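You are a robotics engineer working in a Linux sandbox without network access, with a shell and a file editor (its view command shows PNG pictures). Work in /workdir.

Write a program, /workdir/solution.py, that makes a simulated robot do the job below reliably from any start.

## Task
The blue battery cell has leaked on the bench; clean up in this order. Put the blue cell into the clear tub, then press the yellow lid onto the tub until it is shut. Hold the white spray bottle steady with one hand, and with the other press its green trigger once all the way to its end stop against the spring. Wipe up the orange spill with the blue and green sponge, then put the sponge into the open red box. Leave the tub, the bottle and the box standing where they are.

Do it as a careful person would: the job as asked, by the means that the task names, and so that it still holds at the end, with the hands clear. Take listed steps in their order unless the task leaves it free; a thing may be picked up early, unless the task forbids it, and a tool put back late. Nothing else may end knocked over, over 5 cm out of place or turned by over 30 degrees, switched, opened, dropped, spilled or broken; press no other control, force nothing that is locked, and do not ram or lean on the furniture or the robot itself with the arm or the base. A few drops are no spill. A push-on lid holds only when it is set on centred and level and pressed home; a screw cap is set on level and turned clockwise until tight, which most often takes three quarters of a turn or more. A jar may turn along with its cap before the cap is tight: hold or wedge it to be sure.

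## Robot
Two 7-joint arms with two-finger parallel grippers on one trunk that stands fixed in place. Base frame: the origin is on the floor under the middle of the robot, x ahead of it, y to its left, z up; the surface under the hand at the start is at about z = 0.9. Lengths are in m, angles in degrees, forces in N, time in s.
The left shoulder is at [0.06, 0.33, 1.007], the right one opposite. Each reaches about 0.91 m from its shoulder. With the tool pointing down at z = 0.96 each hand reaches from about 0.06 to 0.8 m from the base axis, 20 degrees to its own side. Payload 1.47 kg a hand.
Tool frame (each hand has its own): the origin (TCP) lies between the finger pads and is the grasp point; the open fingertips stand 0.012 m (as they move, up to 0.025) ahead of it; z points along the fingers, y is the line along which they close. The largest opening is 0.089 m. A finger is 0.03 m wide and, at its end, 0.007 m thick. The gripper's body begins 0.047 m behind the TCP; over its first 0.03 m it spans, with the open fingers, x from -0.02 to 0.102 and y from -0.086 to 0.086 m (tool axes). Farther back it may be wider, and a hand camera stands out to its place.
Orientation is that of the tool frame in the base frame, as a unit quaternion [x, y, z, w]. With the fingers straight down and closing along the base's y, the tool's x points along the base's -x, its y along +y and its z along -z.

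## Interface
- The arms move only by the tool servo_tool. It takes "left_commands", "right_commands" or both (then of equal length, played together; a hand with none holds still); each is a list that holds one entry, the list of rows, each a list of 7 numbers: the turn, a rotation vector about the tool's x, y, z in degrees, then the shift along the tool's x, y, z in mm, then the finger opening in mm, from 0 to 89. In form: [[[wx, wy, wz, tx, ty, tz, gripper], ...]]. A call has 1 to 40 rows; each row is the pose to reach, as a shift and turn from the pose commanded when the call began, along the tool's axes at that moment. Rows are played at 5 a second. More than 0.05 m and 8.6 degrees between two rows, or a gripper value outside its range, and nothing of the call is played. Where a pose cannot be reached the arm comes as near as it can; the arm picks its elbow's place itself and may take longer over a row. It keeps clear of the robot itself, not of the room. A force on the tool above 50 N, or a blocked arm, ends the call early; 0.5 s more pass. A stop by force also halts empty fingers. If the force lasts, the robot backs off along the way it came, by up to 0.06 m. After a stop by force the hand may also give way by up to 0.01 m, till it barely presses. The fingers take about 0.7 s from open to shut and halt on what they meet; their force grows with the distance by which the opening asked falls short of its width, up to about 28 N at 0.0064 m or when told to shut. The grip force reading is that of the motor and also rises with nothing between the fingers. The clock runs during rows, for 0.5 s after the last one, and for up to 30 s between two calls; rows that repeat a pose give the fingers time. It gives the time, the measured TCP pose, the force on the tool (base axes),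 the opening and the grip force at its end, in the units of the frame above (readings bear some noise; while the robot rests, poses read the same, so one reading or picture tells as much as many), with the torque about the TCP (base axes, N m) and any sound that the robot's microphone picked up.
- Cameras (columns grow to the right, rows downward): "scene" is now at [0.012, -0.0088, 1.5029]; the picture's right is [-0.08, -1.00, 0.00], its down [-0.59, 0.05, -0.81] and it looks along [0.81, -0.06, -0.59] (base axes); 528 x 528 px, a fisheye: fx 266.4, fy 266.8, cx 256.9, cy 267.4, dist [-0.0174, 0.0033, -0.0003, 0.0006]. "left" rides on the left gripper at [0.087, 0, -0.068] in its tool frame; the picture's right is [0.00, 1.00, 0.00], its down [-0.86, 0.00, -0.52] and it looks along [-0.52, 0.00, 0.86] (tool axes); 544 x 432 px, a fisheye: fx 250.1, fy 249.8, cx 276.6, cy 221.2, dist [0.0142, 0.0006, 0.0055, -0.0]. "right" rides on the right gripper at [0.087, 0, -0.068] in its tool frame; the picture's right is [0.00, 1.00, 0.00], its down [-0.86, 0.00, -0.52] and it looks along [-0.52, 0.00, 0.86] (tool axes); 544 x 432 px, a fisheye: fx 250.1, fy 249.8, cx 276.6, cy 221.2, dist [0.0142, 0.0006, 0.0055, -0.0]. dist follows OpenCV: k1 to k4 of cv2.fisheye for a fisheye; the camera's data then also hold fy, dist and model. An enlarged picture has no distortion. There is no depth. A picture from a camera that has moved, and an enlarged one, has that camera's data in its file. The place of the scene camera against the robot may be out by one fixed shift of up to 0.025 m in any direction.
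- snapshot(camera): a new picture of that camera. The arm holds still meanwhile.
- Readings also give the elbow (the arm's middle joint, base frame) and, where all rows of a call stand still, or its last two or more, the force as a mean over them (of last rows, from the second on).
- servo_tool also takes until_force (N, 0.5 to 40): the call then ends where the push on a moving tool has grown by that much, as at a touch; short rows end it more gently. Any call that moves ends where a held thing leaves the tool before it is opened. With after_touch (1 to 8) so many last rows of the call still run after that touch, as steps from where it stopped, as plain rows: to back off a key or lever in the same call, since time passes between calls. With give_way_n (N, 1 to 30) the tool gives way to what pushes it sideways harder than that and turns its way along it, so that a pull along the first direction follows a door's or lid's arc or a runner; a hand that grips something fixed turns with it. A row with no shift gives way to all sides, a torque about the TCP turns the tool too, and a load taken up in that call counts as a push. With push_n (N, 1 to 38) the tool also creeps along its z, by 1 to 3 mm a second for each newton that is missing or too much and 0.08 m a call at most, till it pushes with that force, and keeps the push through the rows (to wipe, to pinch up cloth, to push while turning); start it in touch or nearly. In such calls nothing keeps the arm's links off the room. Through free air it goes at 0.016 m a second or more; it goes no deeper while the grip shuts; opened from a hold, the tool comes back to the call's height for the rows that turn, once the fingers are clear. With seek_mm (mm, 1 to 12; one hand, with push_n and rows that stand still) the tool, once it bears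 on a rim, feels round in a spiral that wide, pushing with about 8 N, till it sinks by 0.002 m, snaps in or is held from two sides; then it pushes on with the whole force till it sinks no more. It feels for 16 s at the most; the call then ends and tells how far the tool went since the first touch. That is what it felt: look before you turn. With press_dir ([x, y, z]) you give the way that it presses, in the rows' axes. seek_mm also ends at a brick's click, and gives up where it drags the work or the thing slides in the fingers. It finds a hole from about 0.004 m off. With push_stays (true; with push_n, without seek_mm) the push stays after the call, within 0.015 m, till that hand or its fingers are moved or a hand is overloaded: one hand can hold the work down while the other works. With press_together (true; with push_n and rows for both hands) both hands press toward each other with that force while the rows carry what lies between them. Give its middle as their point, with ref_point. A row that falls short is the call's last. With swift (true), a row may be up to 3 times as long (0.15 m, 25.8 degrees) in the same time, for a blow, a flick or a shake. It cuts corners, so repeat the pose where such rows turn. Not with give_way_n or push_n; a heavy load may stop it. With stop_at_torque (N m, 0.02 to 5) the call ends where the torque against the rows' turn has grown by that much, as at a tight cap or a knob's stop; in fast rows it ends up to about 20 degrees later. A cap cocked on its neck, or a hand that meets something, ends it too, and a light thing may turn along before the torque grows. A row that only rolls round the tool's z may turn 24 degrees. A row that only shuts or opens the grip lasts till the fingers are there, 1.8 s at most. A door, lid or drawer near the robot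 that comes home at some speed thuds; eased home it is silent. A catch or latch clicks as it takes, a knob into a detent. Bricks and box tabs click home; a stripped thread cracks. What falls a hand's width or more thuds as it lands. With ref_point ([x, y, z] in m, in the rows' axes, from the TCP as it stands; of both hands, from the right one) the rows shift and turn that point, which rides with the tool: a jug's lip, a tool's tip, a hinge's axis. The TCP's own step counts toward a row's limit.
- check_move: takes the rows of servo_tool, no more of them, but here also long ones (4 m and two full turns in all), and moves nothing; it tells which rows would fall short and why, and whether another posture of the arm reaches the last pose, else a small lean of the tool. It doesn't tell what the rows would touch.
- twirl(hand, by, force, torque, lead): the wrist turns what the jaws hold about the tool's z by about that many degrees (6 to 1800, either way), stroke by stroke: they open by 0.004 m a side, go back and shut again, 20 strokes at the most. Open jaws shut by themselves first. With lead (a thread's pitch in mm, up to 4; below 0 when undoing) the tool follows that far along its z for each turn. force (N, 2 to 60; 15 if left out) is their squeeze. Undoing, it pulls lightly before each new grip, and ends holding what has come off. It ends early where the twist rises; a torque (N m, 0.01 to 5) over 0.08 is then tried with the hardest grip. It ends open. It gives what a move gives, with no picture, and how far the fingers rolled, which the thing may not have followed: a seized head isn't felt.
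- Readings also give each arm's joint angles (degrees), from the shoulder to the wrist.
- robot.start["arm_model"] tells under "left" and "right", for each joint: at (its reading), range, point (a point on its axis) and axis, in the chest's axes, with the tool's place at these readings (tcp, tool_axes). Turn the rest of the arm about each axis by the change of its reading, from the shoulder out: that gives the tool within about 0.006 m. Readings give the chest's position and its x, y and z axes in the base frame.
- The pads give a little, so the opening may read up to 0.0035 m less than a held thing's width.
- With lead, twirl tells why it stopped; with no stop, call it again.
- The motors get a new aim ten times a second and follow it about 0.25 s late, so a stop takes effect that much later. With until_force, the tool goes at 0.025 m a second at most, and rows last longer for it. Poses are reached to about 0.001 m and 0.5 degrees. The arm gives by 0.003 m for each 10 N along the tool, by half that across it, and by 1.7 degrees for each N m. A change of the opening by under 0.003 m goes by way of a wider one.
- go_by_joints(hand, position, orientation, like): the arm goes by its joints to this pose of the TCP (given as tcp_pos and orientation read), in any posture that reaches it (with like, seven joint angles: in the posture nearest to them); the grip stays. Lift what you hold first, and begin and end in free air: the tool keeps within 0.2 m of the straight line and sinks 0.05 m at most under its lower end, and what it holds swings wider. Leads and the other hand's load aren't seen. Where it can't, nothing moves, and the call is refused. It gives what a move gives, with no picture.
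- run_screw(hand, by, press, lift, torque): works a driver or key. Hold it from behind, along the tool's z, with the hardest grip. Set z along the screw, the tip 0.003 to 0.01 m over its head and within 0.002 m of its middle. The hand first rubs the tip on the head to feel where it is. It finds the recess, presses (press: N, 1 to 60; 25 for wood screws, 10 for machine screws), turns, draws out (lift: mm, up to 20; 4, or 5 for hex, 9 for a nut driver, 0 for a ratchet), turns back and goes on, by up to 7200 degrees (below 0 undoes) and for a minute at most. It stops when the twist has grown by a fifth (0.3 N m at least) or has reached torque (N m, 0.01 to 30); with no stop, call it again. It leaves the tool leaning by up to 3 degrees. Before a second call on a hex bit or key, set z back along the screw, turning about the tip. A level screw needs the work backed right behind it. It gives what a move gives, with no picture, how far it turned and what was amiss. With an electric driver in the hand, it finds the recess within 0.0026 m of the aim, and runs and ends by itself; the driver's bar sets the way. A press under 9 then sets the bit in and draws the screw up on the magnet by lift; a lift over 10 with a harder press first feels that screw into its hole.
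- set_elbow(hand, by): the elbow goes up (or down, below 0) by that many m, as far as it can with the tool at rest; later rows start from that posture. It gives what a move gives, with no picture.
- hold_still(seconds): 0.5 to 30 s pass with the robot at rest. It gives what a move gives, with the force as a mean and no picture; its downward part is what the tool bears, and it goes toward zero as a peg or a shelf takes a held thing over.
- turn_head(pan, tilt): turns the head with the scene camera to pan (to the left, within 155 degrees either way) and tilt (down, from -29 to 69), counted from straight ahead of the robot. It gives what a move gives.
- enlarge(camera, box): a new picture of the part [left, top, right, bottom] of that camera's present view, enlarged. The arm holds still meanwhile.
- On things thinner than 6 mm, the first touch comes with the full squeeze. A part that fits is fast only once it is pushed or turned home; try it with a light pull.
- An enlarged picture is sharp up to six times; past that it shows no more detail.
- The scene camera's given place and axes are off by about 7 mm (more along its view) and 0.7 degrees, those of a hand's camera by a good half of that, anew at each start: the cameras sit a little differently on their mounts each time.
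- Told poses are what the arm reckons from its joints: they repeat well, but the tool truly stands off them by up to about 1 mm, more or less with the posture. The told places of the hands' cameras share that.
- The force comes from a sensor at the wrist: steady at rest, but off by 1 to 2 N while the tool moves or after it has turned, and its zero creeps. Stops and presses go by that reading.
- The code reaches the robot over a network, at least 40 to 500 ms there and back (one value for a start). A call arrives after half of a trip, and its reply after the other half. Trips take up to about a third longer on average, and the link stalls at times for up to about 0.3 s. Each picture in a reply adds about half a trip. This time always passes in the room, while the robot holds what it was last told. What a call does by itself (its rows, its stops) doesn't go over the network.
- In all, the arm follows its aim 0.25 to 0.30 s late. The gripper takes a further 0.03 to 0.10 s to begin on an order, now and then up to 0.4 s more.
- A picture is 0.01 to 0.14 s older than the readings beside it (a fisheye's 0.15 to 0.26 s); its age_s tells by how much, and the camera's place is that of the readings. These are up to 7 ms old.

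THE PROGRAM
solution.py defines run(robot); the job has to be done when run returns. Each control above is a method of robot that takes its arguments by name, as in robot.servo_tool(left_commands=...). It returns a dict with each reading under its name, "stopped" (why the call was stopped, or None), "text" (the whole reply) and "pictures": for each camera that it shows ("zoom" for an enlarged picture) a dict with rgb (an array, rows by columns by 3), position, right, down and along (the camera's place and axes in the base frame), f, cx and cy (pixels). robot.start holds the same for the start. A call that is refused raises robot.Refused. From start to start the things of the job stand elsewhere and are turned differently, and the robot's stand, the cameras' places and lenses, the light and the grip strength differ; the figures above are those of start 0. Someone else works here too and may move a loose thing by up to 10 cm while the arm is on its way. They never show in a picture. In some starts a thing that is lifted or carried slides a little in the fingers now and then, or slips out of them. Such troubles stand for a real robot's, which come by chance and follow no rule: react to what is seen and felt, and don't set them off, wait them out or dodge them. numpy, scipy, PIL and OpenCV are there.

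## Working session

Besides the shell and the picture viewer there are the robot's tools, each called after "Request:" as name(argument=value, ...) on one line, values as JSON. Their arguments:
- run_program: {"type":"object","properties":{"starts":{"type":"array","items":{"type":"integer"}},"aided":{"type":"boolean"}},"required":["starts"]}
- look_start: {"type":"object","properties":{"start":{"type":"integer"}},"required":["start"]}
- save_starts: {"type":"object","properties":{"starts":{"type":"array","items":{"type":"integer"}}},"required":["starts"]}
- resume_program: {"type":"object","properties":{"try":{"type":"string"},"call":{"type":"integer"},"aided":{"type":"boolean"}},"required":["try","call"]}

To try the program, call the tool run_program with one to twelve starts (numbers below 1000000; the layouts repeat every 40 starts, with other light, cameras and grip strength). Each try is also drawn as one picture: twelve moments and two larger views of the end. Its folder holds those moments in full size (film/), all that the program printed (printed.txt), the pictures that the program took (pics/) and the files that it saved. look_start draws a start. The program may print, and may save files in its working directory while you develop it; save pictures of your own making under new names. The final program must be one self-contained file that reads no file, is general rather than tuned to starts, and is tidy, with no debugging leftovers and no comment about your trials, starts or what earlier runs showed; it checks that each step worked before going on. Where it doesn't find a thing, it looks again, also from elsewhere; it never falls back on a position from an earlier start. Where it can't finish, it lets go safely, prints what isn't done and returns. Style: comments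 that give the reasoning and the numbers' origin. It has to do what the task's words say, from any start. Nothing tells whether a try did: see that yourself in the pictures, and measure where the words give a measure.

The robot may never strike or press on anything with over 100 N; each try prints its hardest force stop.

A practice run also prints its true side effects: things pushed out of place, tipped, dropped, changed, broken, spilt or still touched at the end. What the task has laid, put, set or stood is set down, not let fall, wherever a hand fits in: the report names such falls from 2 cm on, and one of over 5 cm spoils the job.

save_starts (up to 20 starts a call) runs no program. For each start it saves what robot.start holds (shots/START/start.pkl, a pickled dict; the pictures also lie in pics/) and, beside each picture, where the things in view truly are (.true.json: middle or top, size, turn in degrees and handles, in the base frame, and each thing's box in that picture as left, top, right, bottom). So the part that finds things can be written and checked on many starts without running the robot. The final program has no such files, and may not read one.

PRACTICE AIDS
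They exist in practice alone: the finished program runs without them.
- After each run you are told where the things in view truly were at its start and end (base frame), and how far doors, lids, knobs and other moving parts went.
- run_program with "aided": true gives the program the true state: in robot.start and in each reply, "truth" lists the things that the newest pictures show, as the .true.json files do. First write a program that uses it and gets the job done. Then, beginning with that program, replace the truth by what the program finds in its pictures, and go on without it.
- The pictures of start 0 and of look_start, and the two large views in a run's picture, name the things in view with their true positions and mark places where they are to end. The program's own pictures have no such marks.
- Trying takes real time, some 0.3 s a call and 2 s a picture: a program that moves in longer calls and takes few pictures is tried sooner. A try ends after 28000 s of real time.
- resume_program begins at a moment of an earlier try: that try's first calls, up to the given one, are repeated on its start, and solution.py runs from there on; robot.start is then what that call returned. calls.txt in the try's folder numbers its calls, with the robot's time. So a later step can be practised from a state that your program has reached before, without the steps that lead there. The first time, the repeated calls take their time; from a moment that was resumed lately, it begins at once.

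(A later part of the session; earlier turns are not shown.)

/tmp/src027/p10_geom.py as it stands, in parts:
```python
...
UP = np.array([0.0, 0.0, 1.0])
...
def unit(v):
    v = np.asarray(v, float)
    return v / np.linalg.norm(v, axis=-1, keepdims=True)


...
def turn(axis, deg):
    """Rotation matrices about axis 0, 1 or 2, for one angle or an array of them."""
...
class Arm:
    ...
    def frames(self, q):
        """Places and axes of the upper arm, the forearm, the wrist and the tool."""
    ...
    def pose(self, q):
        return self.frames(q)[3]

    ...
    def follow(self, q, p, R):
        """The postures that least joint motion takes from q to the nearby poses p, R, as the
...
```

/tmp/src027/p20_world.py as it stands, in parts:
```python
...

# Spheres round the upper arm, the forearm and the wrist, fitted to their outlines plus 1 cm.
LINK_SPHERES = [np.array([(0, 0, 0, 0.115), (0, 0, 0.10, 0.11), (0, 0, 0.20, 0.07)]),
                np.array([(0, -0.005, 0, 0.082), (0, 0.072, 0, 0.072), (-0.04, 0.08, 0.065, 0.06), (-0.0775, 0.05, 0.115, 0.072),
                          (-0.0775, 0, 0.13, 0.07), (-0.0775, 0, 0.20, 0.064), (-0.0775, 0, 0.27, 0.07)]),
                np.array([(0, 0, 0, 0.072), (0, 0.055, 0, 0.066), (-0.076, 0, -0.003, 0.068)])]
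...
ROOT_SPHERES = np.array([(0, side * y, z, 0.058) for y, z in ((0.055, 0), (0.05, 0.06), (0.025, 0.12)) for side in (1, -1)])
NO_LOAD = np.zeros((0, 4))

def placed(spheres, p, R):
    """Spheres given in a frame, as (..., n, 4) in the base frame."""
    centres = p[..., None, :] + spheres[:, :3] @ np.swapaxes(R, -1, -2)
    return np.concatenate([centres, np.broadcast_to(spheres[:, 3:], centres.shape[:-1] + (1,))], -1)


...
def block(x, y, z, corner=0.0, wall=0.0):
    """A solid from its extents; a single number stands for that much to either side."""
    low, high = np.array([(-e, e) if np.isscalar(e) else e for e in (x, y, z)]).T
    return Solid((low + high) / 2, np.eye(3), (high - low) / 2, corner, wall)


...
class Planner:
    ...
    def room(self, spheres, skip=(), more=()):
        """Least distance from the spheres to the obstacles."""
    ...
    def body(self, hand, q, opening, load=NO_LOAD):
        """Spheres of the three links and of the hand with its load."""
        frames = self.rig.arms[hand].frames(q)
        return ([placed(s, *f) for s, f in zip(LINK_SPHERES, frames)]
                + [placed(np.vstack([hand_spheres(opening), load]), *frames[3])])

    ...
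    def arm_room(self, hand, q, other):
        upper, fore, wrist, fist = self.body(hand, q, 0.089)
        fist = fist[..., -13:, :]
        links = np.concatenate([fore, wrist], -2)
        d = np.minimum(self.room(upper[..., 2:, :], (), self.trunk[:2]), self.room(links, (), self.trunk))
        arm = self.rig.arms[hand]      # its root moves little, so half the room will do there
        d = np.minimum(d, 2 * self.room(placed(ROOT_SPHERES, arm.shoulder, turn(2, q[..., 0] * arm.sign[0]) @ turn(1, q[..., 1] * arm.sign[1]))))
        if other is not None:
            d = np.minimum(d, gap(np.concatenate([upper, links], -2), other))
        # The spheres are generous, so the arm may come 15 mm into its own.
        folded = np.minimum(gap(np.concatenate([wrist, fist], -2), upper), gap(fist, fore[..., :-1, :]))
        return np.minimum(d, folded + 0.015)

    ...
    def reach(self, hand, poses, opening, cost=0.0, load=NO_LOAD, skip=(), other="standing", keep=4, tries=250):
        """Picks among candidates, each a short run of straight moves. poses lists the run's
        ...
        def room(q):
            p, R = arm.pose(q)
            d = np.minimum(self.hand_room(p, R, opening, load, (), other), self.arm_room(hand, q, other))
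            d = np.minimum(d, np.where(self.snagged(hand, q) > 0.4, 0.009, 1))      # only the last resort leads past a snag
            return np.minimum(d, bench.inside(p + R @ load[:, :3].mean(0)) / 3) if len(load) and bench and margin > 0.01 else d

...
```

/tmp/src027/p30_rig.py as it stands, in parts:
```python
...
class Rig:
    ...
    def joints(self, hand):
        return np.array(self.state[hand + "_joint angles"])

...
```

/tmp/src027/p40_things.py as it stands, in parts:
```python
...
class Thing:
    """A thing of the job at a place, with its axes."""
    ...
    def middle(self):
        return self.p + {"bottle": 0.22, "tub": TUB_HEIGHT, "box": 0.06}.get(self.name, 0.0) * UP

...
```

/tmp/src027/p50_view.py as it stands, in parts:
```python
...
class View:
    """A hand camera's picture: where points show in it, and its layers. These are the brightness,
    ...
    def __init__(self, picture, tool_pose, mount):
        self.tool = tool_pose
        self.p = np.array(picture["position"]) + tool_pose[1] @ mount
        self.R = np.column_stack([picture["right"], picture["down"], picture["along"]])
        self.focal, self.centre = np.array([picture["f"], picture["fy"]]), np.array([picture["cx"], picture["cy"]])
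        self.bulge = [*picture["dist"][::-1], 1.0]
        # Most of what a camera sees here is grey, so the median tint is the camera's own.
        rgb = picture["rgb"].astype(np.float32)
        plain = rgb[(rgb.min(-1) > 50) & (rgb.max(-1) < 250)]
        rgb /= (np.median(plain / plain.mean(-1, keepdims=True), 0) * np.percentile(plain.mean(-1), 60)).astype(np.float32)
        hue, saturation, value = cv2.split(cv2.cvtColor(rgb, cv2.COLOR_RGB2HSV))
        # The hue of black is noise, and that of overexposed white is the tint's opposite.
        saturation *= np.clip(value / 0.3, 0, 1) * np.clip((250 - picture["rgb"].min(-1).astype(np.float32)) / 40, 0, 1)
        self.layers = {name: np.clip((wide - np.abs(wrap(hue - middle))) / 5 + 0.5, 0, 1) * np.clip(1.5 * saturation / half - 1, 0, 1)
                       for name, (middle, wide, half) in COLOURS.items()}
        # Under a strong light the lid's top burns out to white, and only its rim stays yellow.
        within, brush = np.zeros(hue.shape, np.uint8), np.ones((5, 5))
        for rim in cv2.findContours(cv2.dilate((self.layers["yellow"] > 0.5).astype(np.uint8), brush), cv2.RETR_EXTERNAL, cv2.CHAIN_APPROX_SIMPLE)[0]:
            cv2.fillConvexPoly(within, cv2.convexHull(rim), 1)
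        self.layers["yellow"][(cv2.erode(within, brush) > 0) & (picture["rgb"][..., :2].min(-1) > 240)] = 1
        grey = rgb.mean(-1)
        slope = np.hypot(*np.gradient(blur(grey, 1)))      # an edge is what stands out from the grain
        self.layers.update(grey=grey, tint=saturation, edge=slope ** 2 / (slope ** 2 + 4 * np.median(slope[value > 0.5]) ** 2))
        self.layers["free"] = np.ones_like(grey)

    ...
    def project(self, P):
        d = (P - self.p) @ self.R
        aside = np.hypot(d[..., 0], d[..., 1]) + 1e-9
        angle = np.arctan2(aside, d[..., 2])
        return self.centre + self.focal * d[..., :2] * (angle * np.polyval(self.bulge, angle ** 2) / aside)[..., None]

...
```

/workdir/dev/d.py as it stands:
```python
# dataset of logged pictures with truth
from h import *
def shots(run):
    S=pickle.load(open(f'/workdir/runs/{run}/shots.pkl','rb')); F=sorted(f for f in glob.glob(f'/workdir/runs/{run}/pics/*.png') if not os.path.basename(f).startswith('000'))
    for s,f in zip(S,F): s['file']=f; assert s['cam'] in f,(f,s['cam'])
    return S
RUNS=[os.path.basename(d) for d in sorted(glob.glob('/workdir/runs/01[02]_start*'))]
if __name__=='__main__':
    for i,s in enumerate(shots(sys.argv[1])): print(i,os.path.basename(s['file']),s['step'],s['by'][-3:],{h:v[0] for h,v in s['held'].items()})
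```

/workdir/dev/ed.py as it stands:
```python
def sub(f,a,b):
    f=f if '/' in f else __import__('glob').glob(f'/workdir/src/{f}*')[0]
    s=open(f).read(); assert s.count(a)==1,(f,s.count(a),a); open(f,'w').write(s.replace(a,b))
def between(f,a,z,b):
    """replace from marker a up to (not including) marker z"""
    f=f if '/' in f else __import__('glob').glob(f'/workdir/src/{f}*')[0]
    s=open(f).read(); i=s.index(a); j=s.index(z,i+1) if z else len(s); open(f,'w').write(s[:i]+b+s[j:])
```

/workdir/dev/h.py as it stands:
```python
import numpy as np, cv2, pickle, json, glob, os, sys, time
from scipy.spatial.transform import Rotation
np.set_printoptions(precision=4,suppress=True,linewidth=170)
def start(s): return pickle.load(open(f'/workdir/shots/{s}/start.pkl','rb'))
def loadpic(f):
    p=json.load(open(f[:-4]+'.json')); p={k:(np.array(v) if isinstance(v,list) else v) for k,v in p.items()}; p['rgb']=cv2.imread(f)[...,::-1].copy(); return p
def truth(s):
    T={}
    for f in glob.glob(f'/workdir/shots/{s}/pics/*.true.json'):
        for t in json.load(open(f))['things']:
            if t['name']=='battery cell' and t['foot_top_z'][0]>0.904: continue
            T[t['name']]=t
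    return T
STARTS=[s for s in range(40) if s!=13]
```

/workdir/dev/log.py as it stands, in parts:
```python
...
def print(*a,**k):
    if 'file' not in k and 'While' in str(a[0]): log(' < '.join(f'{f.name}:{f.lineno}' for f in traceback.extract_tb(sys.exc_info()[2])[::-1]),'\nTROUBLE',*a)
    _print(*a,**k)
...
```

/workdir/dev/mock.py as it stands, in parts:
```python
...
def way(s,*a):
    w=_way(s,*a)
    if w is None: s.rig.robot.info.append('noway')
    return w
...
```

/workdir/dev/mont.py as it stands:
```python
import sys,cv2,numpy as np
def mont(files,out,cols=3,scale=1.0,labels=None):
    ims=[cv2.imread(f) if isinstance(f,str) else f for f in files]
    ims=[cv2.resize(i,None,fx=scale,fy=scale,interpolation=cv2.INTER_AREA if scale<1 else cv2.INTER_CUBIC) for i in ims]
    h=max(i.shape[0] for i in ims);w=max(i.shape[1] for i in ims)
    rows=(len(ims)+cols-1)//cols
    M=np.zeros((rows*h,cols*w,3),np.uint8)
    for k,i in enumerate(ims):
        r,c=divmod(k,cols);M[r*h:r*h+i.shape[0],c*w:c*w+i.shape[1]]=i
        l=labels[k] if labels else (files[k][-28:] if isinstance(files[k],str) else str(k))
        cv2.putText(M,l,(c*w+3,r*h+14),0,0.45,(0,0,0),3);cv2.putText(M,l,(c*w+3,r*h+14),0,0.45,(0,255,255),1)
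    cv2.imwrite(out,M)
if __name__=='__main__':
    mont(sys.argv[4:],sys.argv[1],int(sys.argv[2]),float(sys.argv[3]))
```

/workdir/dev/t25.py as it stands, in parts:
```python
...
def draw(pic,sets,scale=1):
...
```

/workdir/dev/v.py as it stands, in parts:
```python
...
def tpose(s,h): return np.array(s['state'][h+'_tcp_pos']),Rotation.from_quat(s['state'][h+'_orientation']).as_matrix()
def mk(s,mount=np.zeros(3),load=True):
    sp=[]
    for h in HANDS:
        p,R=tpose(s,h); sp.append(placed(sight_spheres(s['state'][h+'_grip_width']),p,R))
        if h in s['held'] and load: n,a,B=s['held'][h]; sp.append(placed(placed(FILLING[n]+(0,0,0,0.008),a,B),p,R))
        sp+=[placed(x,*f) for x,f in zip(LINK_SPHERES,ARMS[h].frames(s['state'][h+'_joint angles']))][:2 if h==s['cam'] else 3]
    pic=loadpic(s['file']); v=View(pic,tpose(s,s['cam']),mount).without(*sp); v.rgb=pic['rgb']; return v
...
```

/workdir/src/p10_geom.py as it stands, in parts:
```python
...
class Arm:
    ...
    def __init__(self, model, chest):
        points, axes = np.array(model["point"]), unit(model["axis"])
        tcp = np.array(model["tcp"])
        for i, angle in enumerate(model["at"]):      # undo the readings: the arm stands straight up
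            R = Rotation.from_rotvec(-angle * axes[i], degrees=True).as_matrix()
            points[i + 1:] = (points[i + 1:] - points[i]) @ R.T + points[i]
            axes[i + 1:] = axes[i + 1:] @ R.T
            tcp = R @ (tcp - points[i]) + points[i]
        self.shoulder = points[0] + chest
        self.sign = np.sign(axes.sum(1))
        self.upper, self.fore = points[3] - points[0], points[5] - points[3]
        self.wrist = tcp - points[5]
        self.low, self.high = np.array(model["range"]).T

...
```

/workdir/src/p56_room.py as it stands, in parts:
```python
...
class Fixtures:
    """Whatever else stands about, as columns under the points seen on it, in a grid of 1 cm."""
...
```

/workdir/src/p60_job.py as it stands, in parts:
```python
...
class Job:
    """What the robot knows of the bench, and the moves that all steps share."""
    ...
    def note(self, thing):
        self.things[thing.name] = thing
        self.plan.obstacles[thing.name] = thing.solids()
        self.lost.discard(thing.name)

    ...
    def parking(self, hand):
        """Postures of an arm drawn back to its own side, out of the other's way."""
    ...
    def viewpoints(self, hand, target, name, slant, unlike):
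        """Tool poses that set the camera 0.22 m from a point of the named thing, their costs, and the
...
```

```bash
cd /workdir/dev; export OMP_NUM_THREADS=1 OPENBLAS_NUM_THREADS=1; sed -n 60,100p mock.py | cut -c1-220; cat > t41.py <<'E'
from v import *
S=shots('029_start21'); s=S[43]; np.set_printoptions(precision=3,suppress=True,linewidth=200)
class Bot:
    class Refused(Exception): pass
st=start(21); b=Bot(); b.start=dict(st); job=Job(b); job.rig.state=dict(s['state'])
arm=job.rig.arms['left']; q=job.rig.joints('left'); p,R=job.rig.pose('left'); print(q,p,arm.shoulder)
for n,v in s['things'].items(): job.note(Thing(n,*v))
job.note(Thing('bottle',np.array([0.7313,0.1893,0.9]),turn(2,-2)))
job.plan.obstacles['bench']=[block((0.15,0.95),0.7,(0,0.9))]
job.plan.obstacles['fixtures']=[Fixtures(pickle.load(open('/tmp/fx0.pkl','rb')),job.things.values())]
def root(q): return job.plan.room(placed(ROOT_SPHERES,arm.shoulder,turn(2,q[...,0]*arm.sign[0])@turn(1,q[...,1]*arm.sign[1]))[...,None,:])
for t in ([0.6163,0.1908,1.2201],[0.6505,0.1893,1.1594],[0.7129,0.1895,1.1739],[0.7128,0.1898,1.1599],[0.6775,0.1914,1.2205],[0.6431,0.1914,1.2813]):
    for k in np.linspace(p,t,5)[1:]: q=arm.follow(q,k,R)[0]
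    p=np.array(t); print(p,q.round(),root(q))
job.rig.state['left_joint angles']=q; job.rig.state['left_tcp_pos']=p; job.rig.opening['left']=0.05
poses,cost,load=job.viewpoints('left',job.things['bottle'].middle(),'bottle',50,[])
F=job.plan.reach('left',poses,0.05,cost,load)
for c,i,run in F[:2]:
    print('goal',round(c,2),run[-1].round(),arm.pose(run[-1])[0],root(run[-1]))
    W=job.plan.way('left',run[-1],NO_LOAD,None,[r[0] for *_,r in job.parking('left')]); print(np.round(W))
    line=np.linspace(q,W[0],int(np.abs(W[0]-q).max()/5)+2)[1:]; k=q
    for m in line: k=arm.follow(k,*arm.pose(m))[0]; print(arm.pose(m)[0],m.round(),k.round(),root(k))
E
python t41.py
```

```text
    globals()[name]=g
_tr('drag',lambda j,h,n,g:f'drag{h[0]}{g[:2].round(2)}'); _tr('slide_lid',lambda j,h,g:f'V{h[0]}{g[:2].round(2)}'); _tr('carry_bottle',lambda j,g:f'carry{g[:2].round(2)}'); _tr('pinch_lid',lambda j,h,*a:f'p{h[0]}')
_way=Planner.way
def way(s,*a):
    w=_way(s,*a)
    if w is None: s.rig.robot.info.append('noway')
    return w
Planner.way=way
_sw=Job.swing
def swing(s,*a):
    ok=_sw(s,*a)
    if not ok: s.rig.robot.info.append('stray')
    return ok
Job.swing=swing
if __name__=='__main__':
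  steps=os.environ.get('STEPS','tub_the_cell,shut_the_tub,spray,wipe,box_the_sponge').split(',')
  for n in [int(a) for a in sys.argv[1:]] or STARTS:
    t=time.time(); bot,job=setup(n); out=bot.info=[]
    for st in steps:
        bot.step=st; l=bot.legs
        try: globals()[st](job); out.append(f'{bot.legs-l}')
        except Trouble as e:
            out.append(f'[{st}: {e}]')
            for h in HANDS:
                if job.held[h]: job.held[h]=None
            for h in HANDS: bot.set(h,job.rest[h][0][2][0]); job.rig.state=bot.st; job.rig.aim[h]=job.rig.pose(h)
    if 'box_the_sponge' in steps:
        b,g=job.things['box'],job.things['sponge']; rest,bey=settling(((g.p-b.p)@b.R)[None],(b.R.T@g.R)[None]); out.append('sink %.0f rest %.0f beyond %.0f'%(1000*(g.p[2]-.9-rest[0]),1000*rest[0],1000*bey[0]))
    print(n,*out,'null',bot.nul,'rows',bot.nrows,bot.warn or '',f'{time.time()-t:.0f}s',flush=True)
[-31.   -1.   47.   87.5  -6.6  64.   14.9] [0.616 0.191 1.22 ] [0.06  0.33  1.007]
[0.616 0.191 1.22 ] [-31.  -1.  47.  88.  -6.  64.  15.] [0.065 0.008 0.074 0.029 0.099 0.082]
[0.65  0.189 1.159] [-30.   5.  48.  92. -13.  55.  19.] [0.064 0.009 0.068 0.026 0.09  0.075]
[0.713 0.19  1.174] [-19.  23.  46.  71. -27.  64.  23.] [0.055 0.016 0.044 0.016 0.061 0.054]
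[0.713 0.19  1.16 ] [-21.  22.  46.  75. -27.  62.  24.] [0.056 0.015 0.045 0.016 0.063 0.055]
[0.677 0.191 1.22 ] [-22.  17.  48.  71. -23.  69.  21.] [0.058 0.014 0.052 0.02  0.072 0.062]
[0.643 0.191 1.281] [-21.  15.  49.  62. -22.  80.  20.] [0.056 0.015 0.053 0.023 0.074 0.065]
goal 0.17 [-7. 21. -2. 61. 41. 85. 30.] [0.681 0.267 1.224] [0.044 0.026 0.036 0.025 0.061 0.058]
[[-7. 21. -2. 61. 41. 85. 30.]]
[0.646 0.198 1.268] [-20.  15.  45.  62. -17.  80.  21.] [-22.  16.  49.  62. -19.  80.  22.] [0.058 0.014 0.053 0.021 0.073 0.063]
[0.648 0.204 1.257] [-19.  16.  41.  62. -12.  80.  22.] [-24.  17.  48.  62. -15.  81.  23.] [0.059 0.013 0.053 0.019 0.071 0.061]
[0.65  0.21  1.246] [-18.  16.  37.  62.  -7.  81.  22.] [-25.  18.  48.  62. -12.  81.  25.] [0.06  0.012 0.053 0.017 0.07  0.06 ]
[0.652 0.216 1.238] [-17.  17.  33.  62.  -2.  81.  23.] [-27.  19.  48.  62.  -9.  82.  26.] [0.062 0.011 0.053 0.016 0.069 0.058]
[0.654 0.221 1.23 ] [-16.  17.  29.  62.   2.  82.  24.] [-28.  20.  48.  62.  -6.  82.  28.] [0.063 0.01  0.053 0.014 0.068 0.057]
[0.657 0.226 1.225] [-15.  17.  25.  62.   7.  82.  25.] [-30.  21.  49.  62.  -3.  82.  30.] [0.064 0.009 0.054 0.012 0.067 0.055]
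[0.659 0.232 1.22 ] [-14.  18.  21.  61.  12.  82.  25.] [-31.  22.  49.  62.  -0.  82.  31.] [0.065 0.008 0.054 0.011 0.066 0.054]
[0.662 0.237 1.217] [-13.  18.  18.  61.  17.  83.  26.] [-33.  23.  49.  62.   3.  81.  33.] [0.067 0.007 0.055 0.01  0.066 0.053]
[0.665 0.242 1.216] [-12.  19.  14.  61.  22.  83.  27.] [-34.  24.  49.  62.   6.  81.  34.] [0.068 0.006 0.055 0.009 0.065 0.052]
[0.669 0.248 1.216] [-10.  19.  10.  61.  27.  84.  28.] [-36.  24.  49.  62.   9.  80.  36.] [0.069 0.005 0.056 0.007 0.065 0.051]
[0.672 0.254 1.217] [-9. 20.  6. 61. 32. 84. 28.] [-37.  25.  49.  62.  12.  80.  37.] [0.07  0.004 0.057 0.006 0.064 0.05 ]
[0.676 0.26  1.22 ] [-8. 20.  2. 61. 36. 85. 29.] [-39.  26.  50.  62.  14.  79.  39.] [0.071 0.002 0.058 0.005 0.064 0.05 ]
[0.681 0.267 1.224] [-7. 21. -2. 61. 41. 85. 30.] [-40.  26.  50.  63.  17.  78.  40.] [0.073 0.001 0.059 0.005 0.064 0.049]
goal 0.39 [-10.  26.  18.  46.  14.  88.  42.] [0.681 0.238 1.24 ] [0.047 0.023 0.032 0.017 0.052 0.049]
[[-10.  26.  18.  46.  14.  88.  42.]]
[0.649 0.201 1.273] [-20.  16.  45.  60. -17.  81.  23.] [-22.  17.  48.  60. -19.  81.  24.] [0.057 0.015 0.051 0.02  0.071 0.062]
[0.654 0.21  1.266] [-18.  18.  41.  58. -13.  82.  26.] [-22.  19.  48.  58. -16.  82.  27.] [0.058 0.014 0.05  0.018 0.068 0.059]
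[0.659 0.218 1.259] [-17.  19.  37.  56.  -8.  83.  28.] [-23.  21.  47.  56. -14.  83.  31.] [0.058 0.014 0.048 0.016 0.065 0.056]
[0.664 0.224 1.254] [-16.  21.  33.  54.  -4.  84.  31.] [-23.  23.  47.  54. -11.  85.  34.] [0.059 0.013 0.047 0.014 0.062 0.053]
[0.668 0.229 1.249] [-14.  22.  29.  52.   1.  85.  34.] [-24.  25.  47.  52.  -9.  86.  38.] [0.059 0.013 0.045 0.012 0.059 0.05 ]
[0.672 0.233 1.245] [-13.  24.  26.  50.   5.  86.  37.] [-24.  27.  47.  50.  -7.  86.  41.] [0.059 0.013 0.043 0.01  0.056 0.047]
[0.677 0.236 1.242] [-12.  25.  22.  48.  10.  87.  39.] [-24.  29.  46.  48.  -5.  87.  45.] [0.059 0.013 0.042 0.008 0.053 0.045]
[0.681 0.238 1.24 ] [-10.  26.  18.  46.  14.  88.  42.] [-24.  30.  46.  46.  -3.  88.  48.] [0.059 0.013 0.04  0.006 0.05  0.042]
```

```bash
cd /workdir/dev; grep -l '026' *.py; ls ../runs | grep 026; ls ../runs/026*/ ../runs/026*/pics | head -40; for f in $(grep -l '026' *.py); do echo "## $f"; cat $f | cut -c1-240 | head -30; done
```

```text
t27.py
026_start1
../runs/026_start1/:
calls.txt
film
film.png
log.txt
pics
printed.txt
shots.pkl
solution.py

../runs/026_start1/pics:
000_left.json
000_left.png
000_right.json
000_right.png
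000_scene.json
000_scene.png
009_right.json
009_right.png
017_right.json
017_right.png
043_right.json
043_right.png
## t27.py
from t25 import *
NEW=[np.array([(0,0,0.20,0.07)]),
     np.array([(0,0,0,0.075),(0,0.07,0,0.07),(-0.04,0.075,0.065,0.055),(-0.0775,0.05,0.125,0.065),(-0.0775,0,0.13,0.07),(-0.0775,0,0.20,0.06),(-0.0775,0,0.27,0.07)]),
     np.array([(0,0,0,0.06),(0,0.055,0,0.066),(-0.076,0,-0.003,0.068)])]
if len(sys.argv)>1: exec(open(sys.argv[1]).read())
ims=[]
for s in shots('026_start1'):
    fr=ARMS['left'].frames(s['state']['left_joint angles'])
    ims.append(draw(loadpic(s['file']),[(placed(a,*f),c) for a,f,c in zip(NEW,fr,((0,160,0),(0,0,255),(255,0,0)))],1.5)[:520,60:760])
q=np.array([66.2, 54.3, -80.8, 92.4, 64.3, 61.6, -28.7]); fr=ARMS['left'].frames(q)
print(len(ims)); mont(ims[:6],'/tmp/m.png',2,0.8)
S=lambda fr:[(placed(a,*f),c) for a,f,c in zip(NEW,fr,((0,160,0),(0,0,255),(255,0,0)))]
s=shots('026_start1')[0]
mont([draw(loadpic('../runs/025_start0/pics/368_zoom.png'),S(fr)),draw(loadpic(s['file']),S(ARMS['left'].frames(s['state']['left_joint angles'])),2.6)[200:728,380:1100]],'/tmp/m.png',2,0.9)
```

```bash
cd /workdir/dev; export OMP_NUM_THREADS=1 OPENBLAS_NUM_THREADS=1; cat t25.py | cut -c1-240 | head -20; cat > t42.py <<'E'
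from t25 import *
NEW=np.array([(0,0.01,0,0.06),(0,-0.075,0,0.062),(0,-0.07,0.055,0.062),(0,-0.045,0.11,0.062),(0,-0.01,0.15,0.062)])
if len(sys.argv)>1: NEW=np.array(eval(sys.argv[1]))
# pictures in which a root shows large
best=[]
for r in ('026_start1','029_start30','029_start32','029_start33','027_start12'):
    for s in shots(r):
        pic=json.load(open(s['file'].replace('.png','.json'))); c=np.array(pic['position']); 
        for h,arm in ARMS.items():
            d=arm.shoulder+0.05*UP-c; cs=d@np.array(pic['along'])/np.linalg.norm(d)
            if cs>0.75: best.append((np.linalg.norm(d),r,s,h))
best.sort(key=lambda b:b[0]); ims=[]; seen=set()
for d,r,s,h in best:
    q=np.array(s['state'][h+'_joint angles']); key=(h,*(q[:2]//15))
    if key in seen: continue
    seen.add(key); arm=ARMS[h]; R=turn(2,q[0]*arm.sign[0])@turn(1,q[1]*arm.sign[1])
    pic=loadpic(s['file']); im=draw(pic,[(placed(NEW,arm.shoulder,R),(0,0,255))],2.5)
    u=(View(pic,tpose(s,s['cam']),np.zeros(3)).pixels(arm.shoulder+0.06*UP)*2.5).astype(int).ravel(); im=cv2.copyMakeBorder(im,300,300,300,300,0)
    ims.append(im[u[1]+90:u[1]+510,u[0]+90:u[0]+510]); print(round(d,2),r,h,q[:3])
    if len(ims)==6: break
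mont(ims,'/tmp/m.png',3,1)
E
grep -n 'def ' ../src/p50_view.py; python t42.py
```

```text
from v import *
def draw(pic,sets,scale=1):
    im=cv2.resize(pic['rgb'][...,::-1].copy(),None,fx=scale,fy=scale,interpolation=cv2.INTER_CUBIC)
    if 'dist' not in pic or not np.any(pic['dist']): pic=dict(pic,fy=pic['f']); pin=True
    else: pin=False
    Rm=np.column_stack([pic['right'],pic['down'],pic['along']])
    def proj(P):
        if pin: d=(P-pic['position'])@Rm; return np.array([pic['cx'],pic['cy']])+pic['f']*d[:,:2]/d[:,2:]
        return View(pic,(np.zeros(3),np.eye(3)),np.zeros(3)).project(P)
    for S,col in sets:
        for s in S:
            d=s[:3]-pic['position']; L=np.linalg.norm(d); a=unit(np.cross(d,UP)); b=unit(np.cross(d,a)); t=np.linspace(0,6.28,40)[:,None]
            if d@Rm[:,2]<0.1: continue
            P=s[:3]-d*(s[3]/L)**2+s[3]*np.sqrt(1-(s[3]/L)**2)*(np.cos(t)*a+np.sin(t)*b)
            cv2.polylines(im,[(proj(P)*scale).round().astype(np.int32)],True,col,1)
    return im
def sets(h,q):
    fr=ARMS[h].frames(q); R5=fr[1][1]@turn(2,q[4]*ARMS[h].sign[4])
    return [(placed(LINK_SPHERES[1][2:],*fr[1]),(0,0,255)),(placed(LINK_SPHERES[2],*fr[2]),(0,160,0)),(placed(np.array([(0,0.055,0,0.058),(0,0.04,-0.065,0.058)]),fr[2][0],R5),(255,0,0))]
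if __name__=='__main__':
10:def sight_spheres(opening):
20:    def __init__(self, picture, tool_pose, mount):
45:    def without(self, *spheres):
56:    def project(self, P):
62:    def rays(self, pixels):
69:    def sample(self, P, *names):
74:    def blobs(self, colour):
82:def sheet(middle, half, step):
88:def blur(image, sigma):
92:def climb(score, start, steps):
106:def mount_error(views):
115:    def contrast(shifts):Traceback (most recent call last):
  File "/workdir/dev/t42.py", line 18, in <module>
    u=(View(pic,tpose(s,s['cam']),np.zeros(3)).pixels(arm.shoulder+0.06*UP)*2.5).astype(int).ravel(); im=cv2.copyMakeBorder(im,300,300,300,300,0)
       ^^^^^^^^^^^^^^^^^^^^^^^^^^^^^^^^^^^^^^^^^^^^^^
AttributeError: 'View' object has no attribute 'pixels'
```

```bash
cd /workdir/dev; export OMP_NUM_THREADS=1 OPENBLAS_NUM_THREADS=1; sed -i 's/\.pixels(/.project(/' t42.py; python t42.py
```

```text
0.4 029_start30 right [ 18.3   4.1 -31.5]
0.54 027_start12 right [30.9 18.7 54.4]
0.57 026_start1 left [-20.4  23.1 -38.1]
0.58 029_start33 right [ 131.6  -47.3 -102.6]
0.59 029_start33 right [ 34.3 -43.5 -23.8]
0.6 027_start12 left [-48.7 -12.7  49. ]
```

View /tmp/m.png

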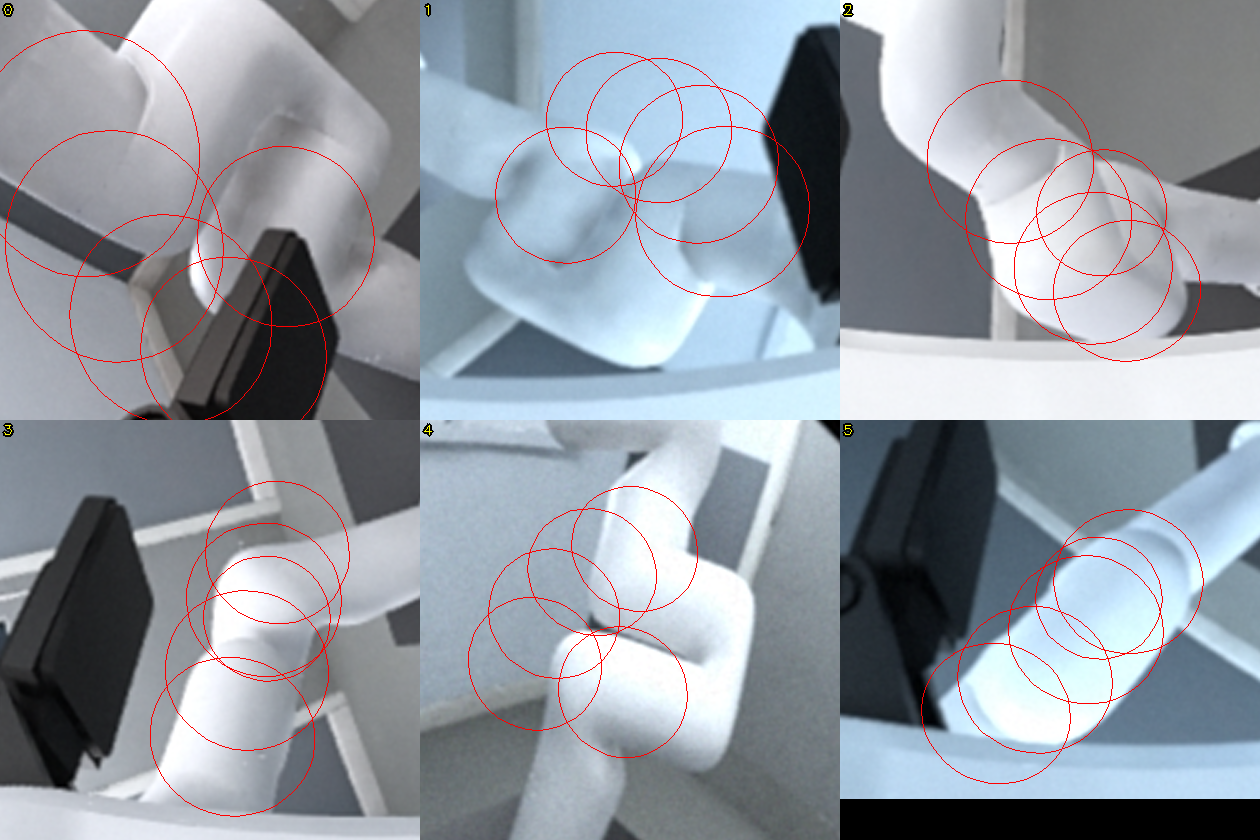

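```bash
cd /workdir/dev; export OMP_NUM_THREADS=1 OPENBLAS_NUM_THREADS=1; cat > t43.py <<'E'
from t25 import *
for h,a in ARMS.items(): print(h,a.sign,a.upper.round(3),a.fore.round(3),a.wrist.round(3))
ims=[]
# scene camera film frames have no joint data, so use hand pictures that show the other arm's elbow and wrist
best=[]
for r in ('029_start30','029_start32','029_start33','027_start12','029_start34','029_start38','029_start39','027_start11'):
    for s in shots(r):
        if s['cam']!='left': continue
        pic=json.load(open(s['file'].replace('.png','.json'))); c=np.array(pic['position']); q=np.array(s['state']['right_joint angles']); fr=ARMS['right'].frames(q)
        for k in (1,2):
            d=fr[k][0]-c; cs=d@np.array(pic['along'])/np.linalg.norm(d); side=abs(unit(d)@fr[k][1][:,1])
            if cs>0.7 and side<0.6: best.append((np.linalg.norm(d)+side*0.3,r,s,k))
best.sort(key=lambda b:b[0]); seen=set(); cnt={1:0,2:0}
for d,r,s,k in best:
    if (r,k) in seen or cnt[k]==3: continue
    seen.add((r,k)); cnt[k]+=1; q=np.array(s['state']['right_joint angles']); fr=ARMS['right'].frames(q)
    pic=loadpic(s['file']); im=draw(pic,[(placed(LINK_SPHERES[1],*fr[1]),(0,0,255)),(placed(LINK_SPHERES[2],*fr[2]),(255,0,0))],1.8)
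    u=(View(pic,tpose(s,s['cam']),np.zeros(3)).project(fr[k][0])*1.8).astype(int).ravel(); im=cv2.copyMakeBorder(im,300,300,300,300,0)
    ims.append(im[u[1]+90:u[1]+510,u[0]+90:u[0]+510]); print(round(d,2),r,k,q)
mont(ims,'/tmp/m.png',3,1)
E
python t43.py
```

```text
left [-1.  1. -1.  1. -1.  1. -1.] [0.052 0.    0.293] [-0.077 -0.     0.343] [-0.076  0.     0.247]
right [1. 1. 1. 1. 1. 1. 1.] [0.053 0.    0.293] [-0.078 -0.     0.343] [-0.076  0.     0.247]
0.69 029_start34 1 [  34.5  -43.4  -24.    75.1  -27.2  142.5 -125.7]
1.01 029_start39 1 [  38.3  -44.6  -23.6   74.8  -28.5  143.7 -122.4]
1.04 027_start11 1 [  16.   -38.4  -23.5   76.8  -21.6  137.2 -138.8]
```

View /tmp/m.png

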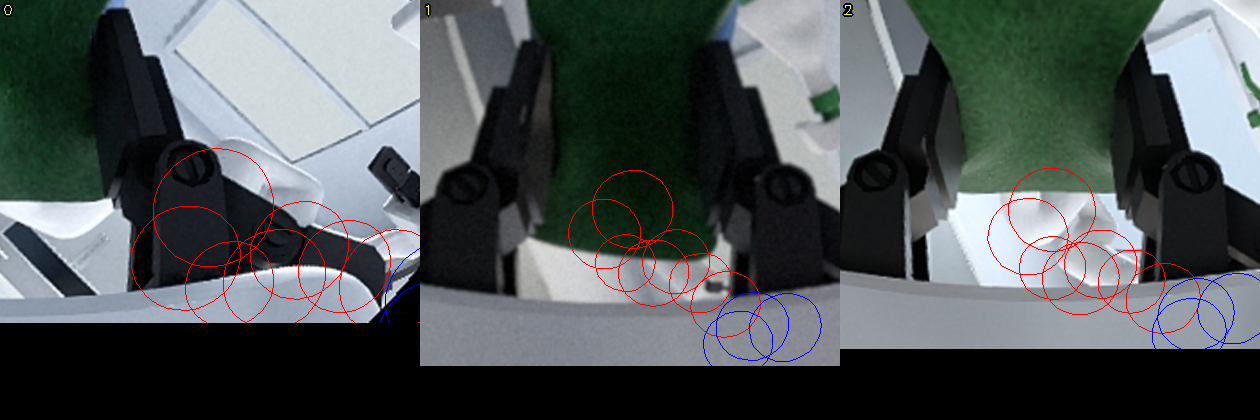

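```bash
cd /workdir/dev; export OMP_NUM_THREADS=1 OPENBLAS_NUM_THREADS=1; cat > t43.py <<'E'
from t25 import *
ims=[]; best=[]
for f in sorted(glob.glob('../runs/02[789]_start*/shots.pkl')):
    r=f.split('/')[2]
    for s in shots(r):
        if s['cam']!='left' or 'left' in s['held']: continue
        pic=json.load(open(s['file'].replace('.png','.json'))); c=np.array(pic['position']); q=np.array(s['state']['right_joint angles']); fr=ARMS['right'].frames(q)
        for k in (1,2):
            d=fr[k][0]-c; cs=d@np.array(pic['along'])/np.linalg.norm(d); side=abs(unit(d)@fr[k][1][:,1])
            if cs>0.55 and side<0.75 and unit(d)@np.array(pic['down'])<0.25: best.append((np.linalg.norm(d)+side*0.3,r,s,k))
best.sort(key=lambda b:b[0]); seen=set(); cnt={1:0,2:0}; M=np.array([1,-1,1,1])
for d,r,s,k in best:
    if (r,k) in seen or cnt[k]==3: continue
    seen.add((r,k)); cnt[k]+=1; q=np.array(s['state']['right_joint angles']); fr=ARMS['right'].frames(q)
    pic=loadpic(s['file']); im=draw(pic,[(placed(LINK_SPHERES[1]*M,*fr[1]),(0,0,255)),(placed(LINK_SPHERES[2]*M,*fr[2]),(255,0,0))],2.2)
    u=(View(pic,tpose(s,s['cam']),np.zeros(3)).project(fr[k][0])*2.2).astype(int).ravel(); im=cv2.copyMakeBorder(im,300,300,300,300,0)
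    ims.append(im[u[1]+90:u[1]+510,u[0]+90:u[0]+510]); print(round(d,2),r,k,q)
mont(ims,'/tmp/m.png',3,1)
E
python t43.py
```

```text
0.45 027_start18 2 [-24.5 -22.8  58.  137.7 120.9  45.9 -20.5]
0.45 028_start26 2 [ -25.3   44.9   60.7   95.1   40.5   69.  -114.1]
0.45 028_start23 2 [-45.4  46.   93.6 117.5 -14.3  32.8 -42.3]
0.73 028_start24 1 [ 119.7  -22.   -58.5  129.3  -62.8   31.1 -151.5]
0.77 028_start29 1 [-80.5  47.9 131.7 142.5 -59.7  34.   -5. ]
0.78 028_start27 1 [-46.2  49.9 109.8 119.6 -72.1  38.    7. ]
```

View /tmp/m.png

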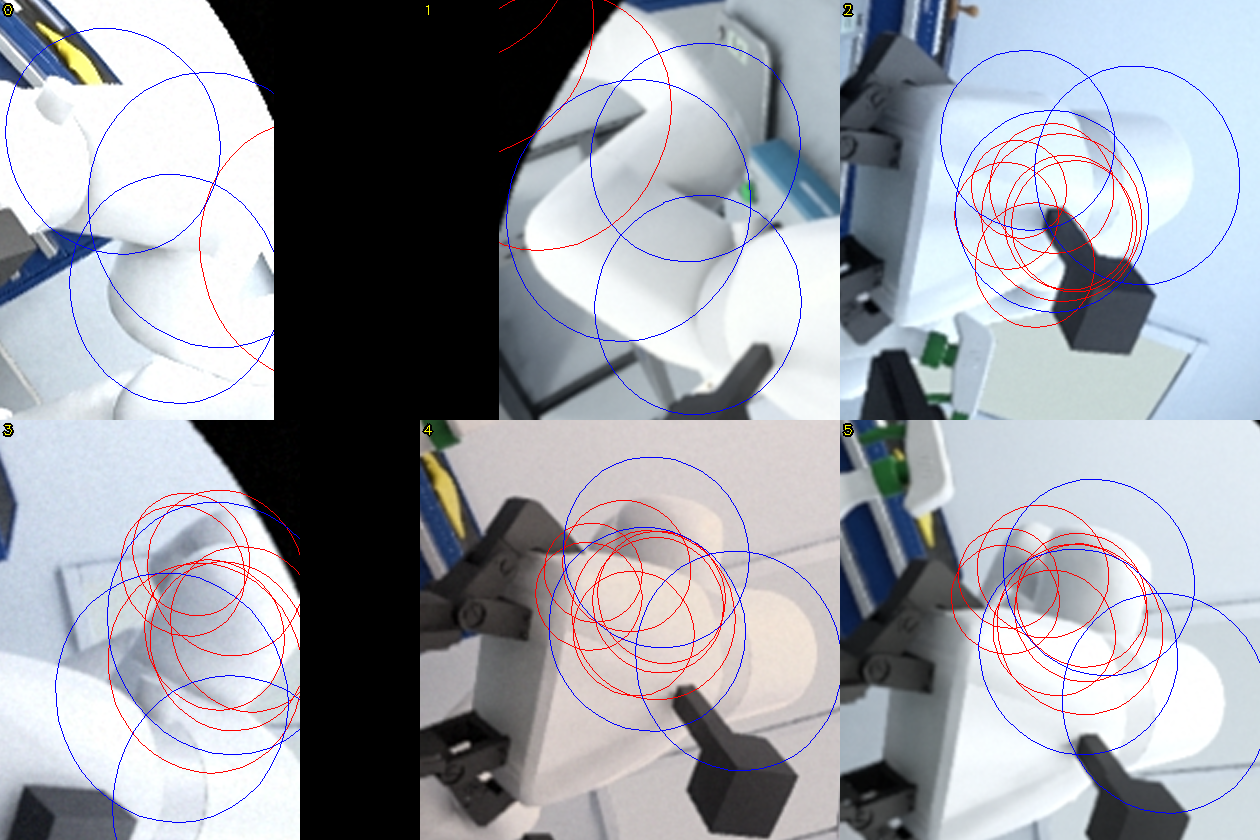

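```bash
cd /workdir/dev; export OMP_NUM_THREADS=1 OPENBLAS_NUM_THREADS=1; cp -r ../src /tmp/src029; cat > /tmp/e.py <<'E'
import sys; sys.path.insert(0,'/workdir/dev')
from ed import *
sub('p10','''        self.sign = np.sign(axes.sum(1))
''','''        self.sign = np.sign(axes.sum(1))
        self.mirror = np.array([1, self.sign[0], 1, 1])      # for spheres: the left arm is the right one's mirror image
''')
between('p20','# Spheres round the upper arm','NO_LOAD =','''# Spheres round the right upper arm, forearm and wrist, fitted to their outlines plus 1 cm.
LINK_SPHERES = [np.array([(0, 0, 0, 0.125), (0, 0, 0.10, 0.125), (0, 0, 0.20, 0.07)]),
                np.array([(0, 0.005, 0, 0.082), (0, -0.072, 0, 0.072), (-0.04, -0.08, 0.065, 0.06), (-0.0775, -0.05, 0.115, 0.072),
                          (-0.0775, 0, 0.13, 0.07), (-0.0775, 0, 0.20, 0.064), (-0.0775, 0, 0.27, 0.07)]),
                np.array([(0, 0, 0, 0.072), (0, -0.055, 0, 0.066), (-0.076, 0, -0.003, 0.068)])]
# Close to the shoulder room may be scarce, so the upper arm's root has tighter ones as well.
ROOT_SPHERES = np.array([(0, y, z, 0.06) for y, z in ((0, 0), (0.08, 0), (0.08, 0.055), (0.075, 0.11), (0, 0.13))])
''')
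sub('p20','''        frames = self.rig.arms[hand].frames(q)
        return ([placed(s, *f) for s, f in zip(LINK_SPHERES, frames)]''','''        arm = self.rig.arms[hand]
        frames = arm.frames(q)
        return ([placed(s * arm.mirror, *f) for s, f in zip(LINK_SPHERES, frames)]''')
sub('p20','''        arm = self.rig.arms[hand]      # its root moves little, so half the room will do there
        d = np.minimum(d, 2 * self.room(placed(ROOT_SPHERES, arm.shoulder, turn(2, q[..., 0] * arm.sign[0]) @ turn(1, q[..., 1] * arm.sign[1]))))
''','''        arm = self.rig.arms[hand]
        root = placed(ROOT_SPHERES * arm.mirror, arm.shoulder, turn(2, q[..., 0] * arm.sign[0]) @ turn(1, q[..., 1] * arm.sign[1]))
        d = np.minimum(d, 2 * self.room(root))      # the root moves little, so half the room will do there
''')
E
cat ed.py; python /tmp/e.py; grep -n -A8 '^# Spheres round' ../src/p20_world.py | cut -c1-120
sed -i 's/placed(x,\*f) for x,f in zip(LINK_SPHERES/placed(x*ARMS[h].mirror,*f) for x,f in zip(LINK_SPHERES/' v.py
sed -i 's/placed(NEW,arm.shoulder,R)/placed(ROOT_SPHERES*arm.mirror,arm.shoulder,R)/' t42.py; python t42.py
```

```text
def sub(f,a,b):
    f=f if '/' in f else __import__('glob').glob(f'/workdir/src/{f}*')[0]
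    s=open(f).read(); assert s.count(a)==1,(f,s.count(a),a); open(f,'w').write(s.replace(a,b))
def between(f,a,z,b):
    """replace from marker a up to (not including) marker z"""
    f=f if '/' in f else __import__('glob').glob(f'/workdir/src/{f}*')[0]
    s=open(f).read(); i=s.index(a); j=s.index(z,i+1) if z else len(s); open(f,'w').write(s[:i]+b+s[j:])
22:# Spheres round the right upper arm, forearm and wrist, fitted to their outlines plus 1 cm.
23-LINK_SPHERES = [np.array([(0, 0, 0, 0.125), (0, 0, 0.10, 0.125), (0, 0, 0.20, 0.07)]),
24-                np.array([(0, 0.005, 0, 0.082), (0, -0.072, 0, 0.072), (-0.04, -0.08, 0.065, 0.06), (-0.0775, -0.05, 
25-                          (-0.0775, 0, 0.13, 0.07), (-0.0775, 0, 0.20, 0.064), (-0.0775, 0, 0.27, 0.07)]),
26-                np.array([(0, 0, 0, 0.072), (0, -0.055, 0, 0.066), (-0.076, 0, -0.003, 0.068)])]
27-# Close to the shoulder room may be scarce, so the upper arm's root has tighter ones as well.
28-ROOT_SPHERES = np.array([(0, y, z, 0.06) for y, z in ((0, 0), (0.08, 0), (0.08, 0.055), (0.075, 0.11), (0, 0.13))])
29-NO_LOAD = np.zeros((0, 4))
30-
0.4 029_start30 right [ 18.3   4.1 -31.5]
0.54 027_start12 right [30.9 18.7 54.4]
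0.57 026_start1 left [-20.4  23.1 -38.1]
0.58 029_start33 right [ 131.6  -47.3 -102.6]
0.59 029_start33 right [ 34.3 -43.5 -23.8]
0.6 027_start12 left [-48.7 -12.7  49. ]
```

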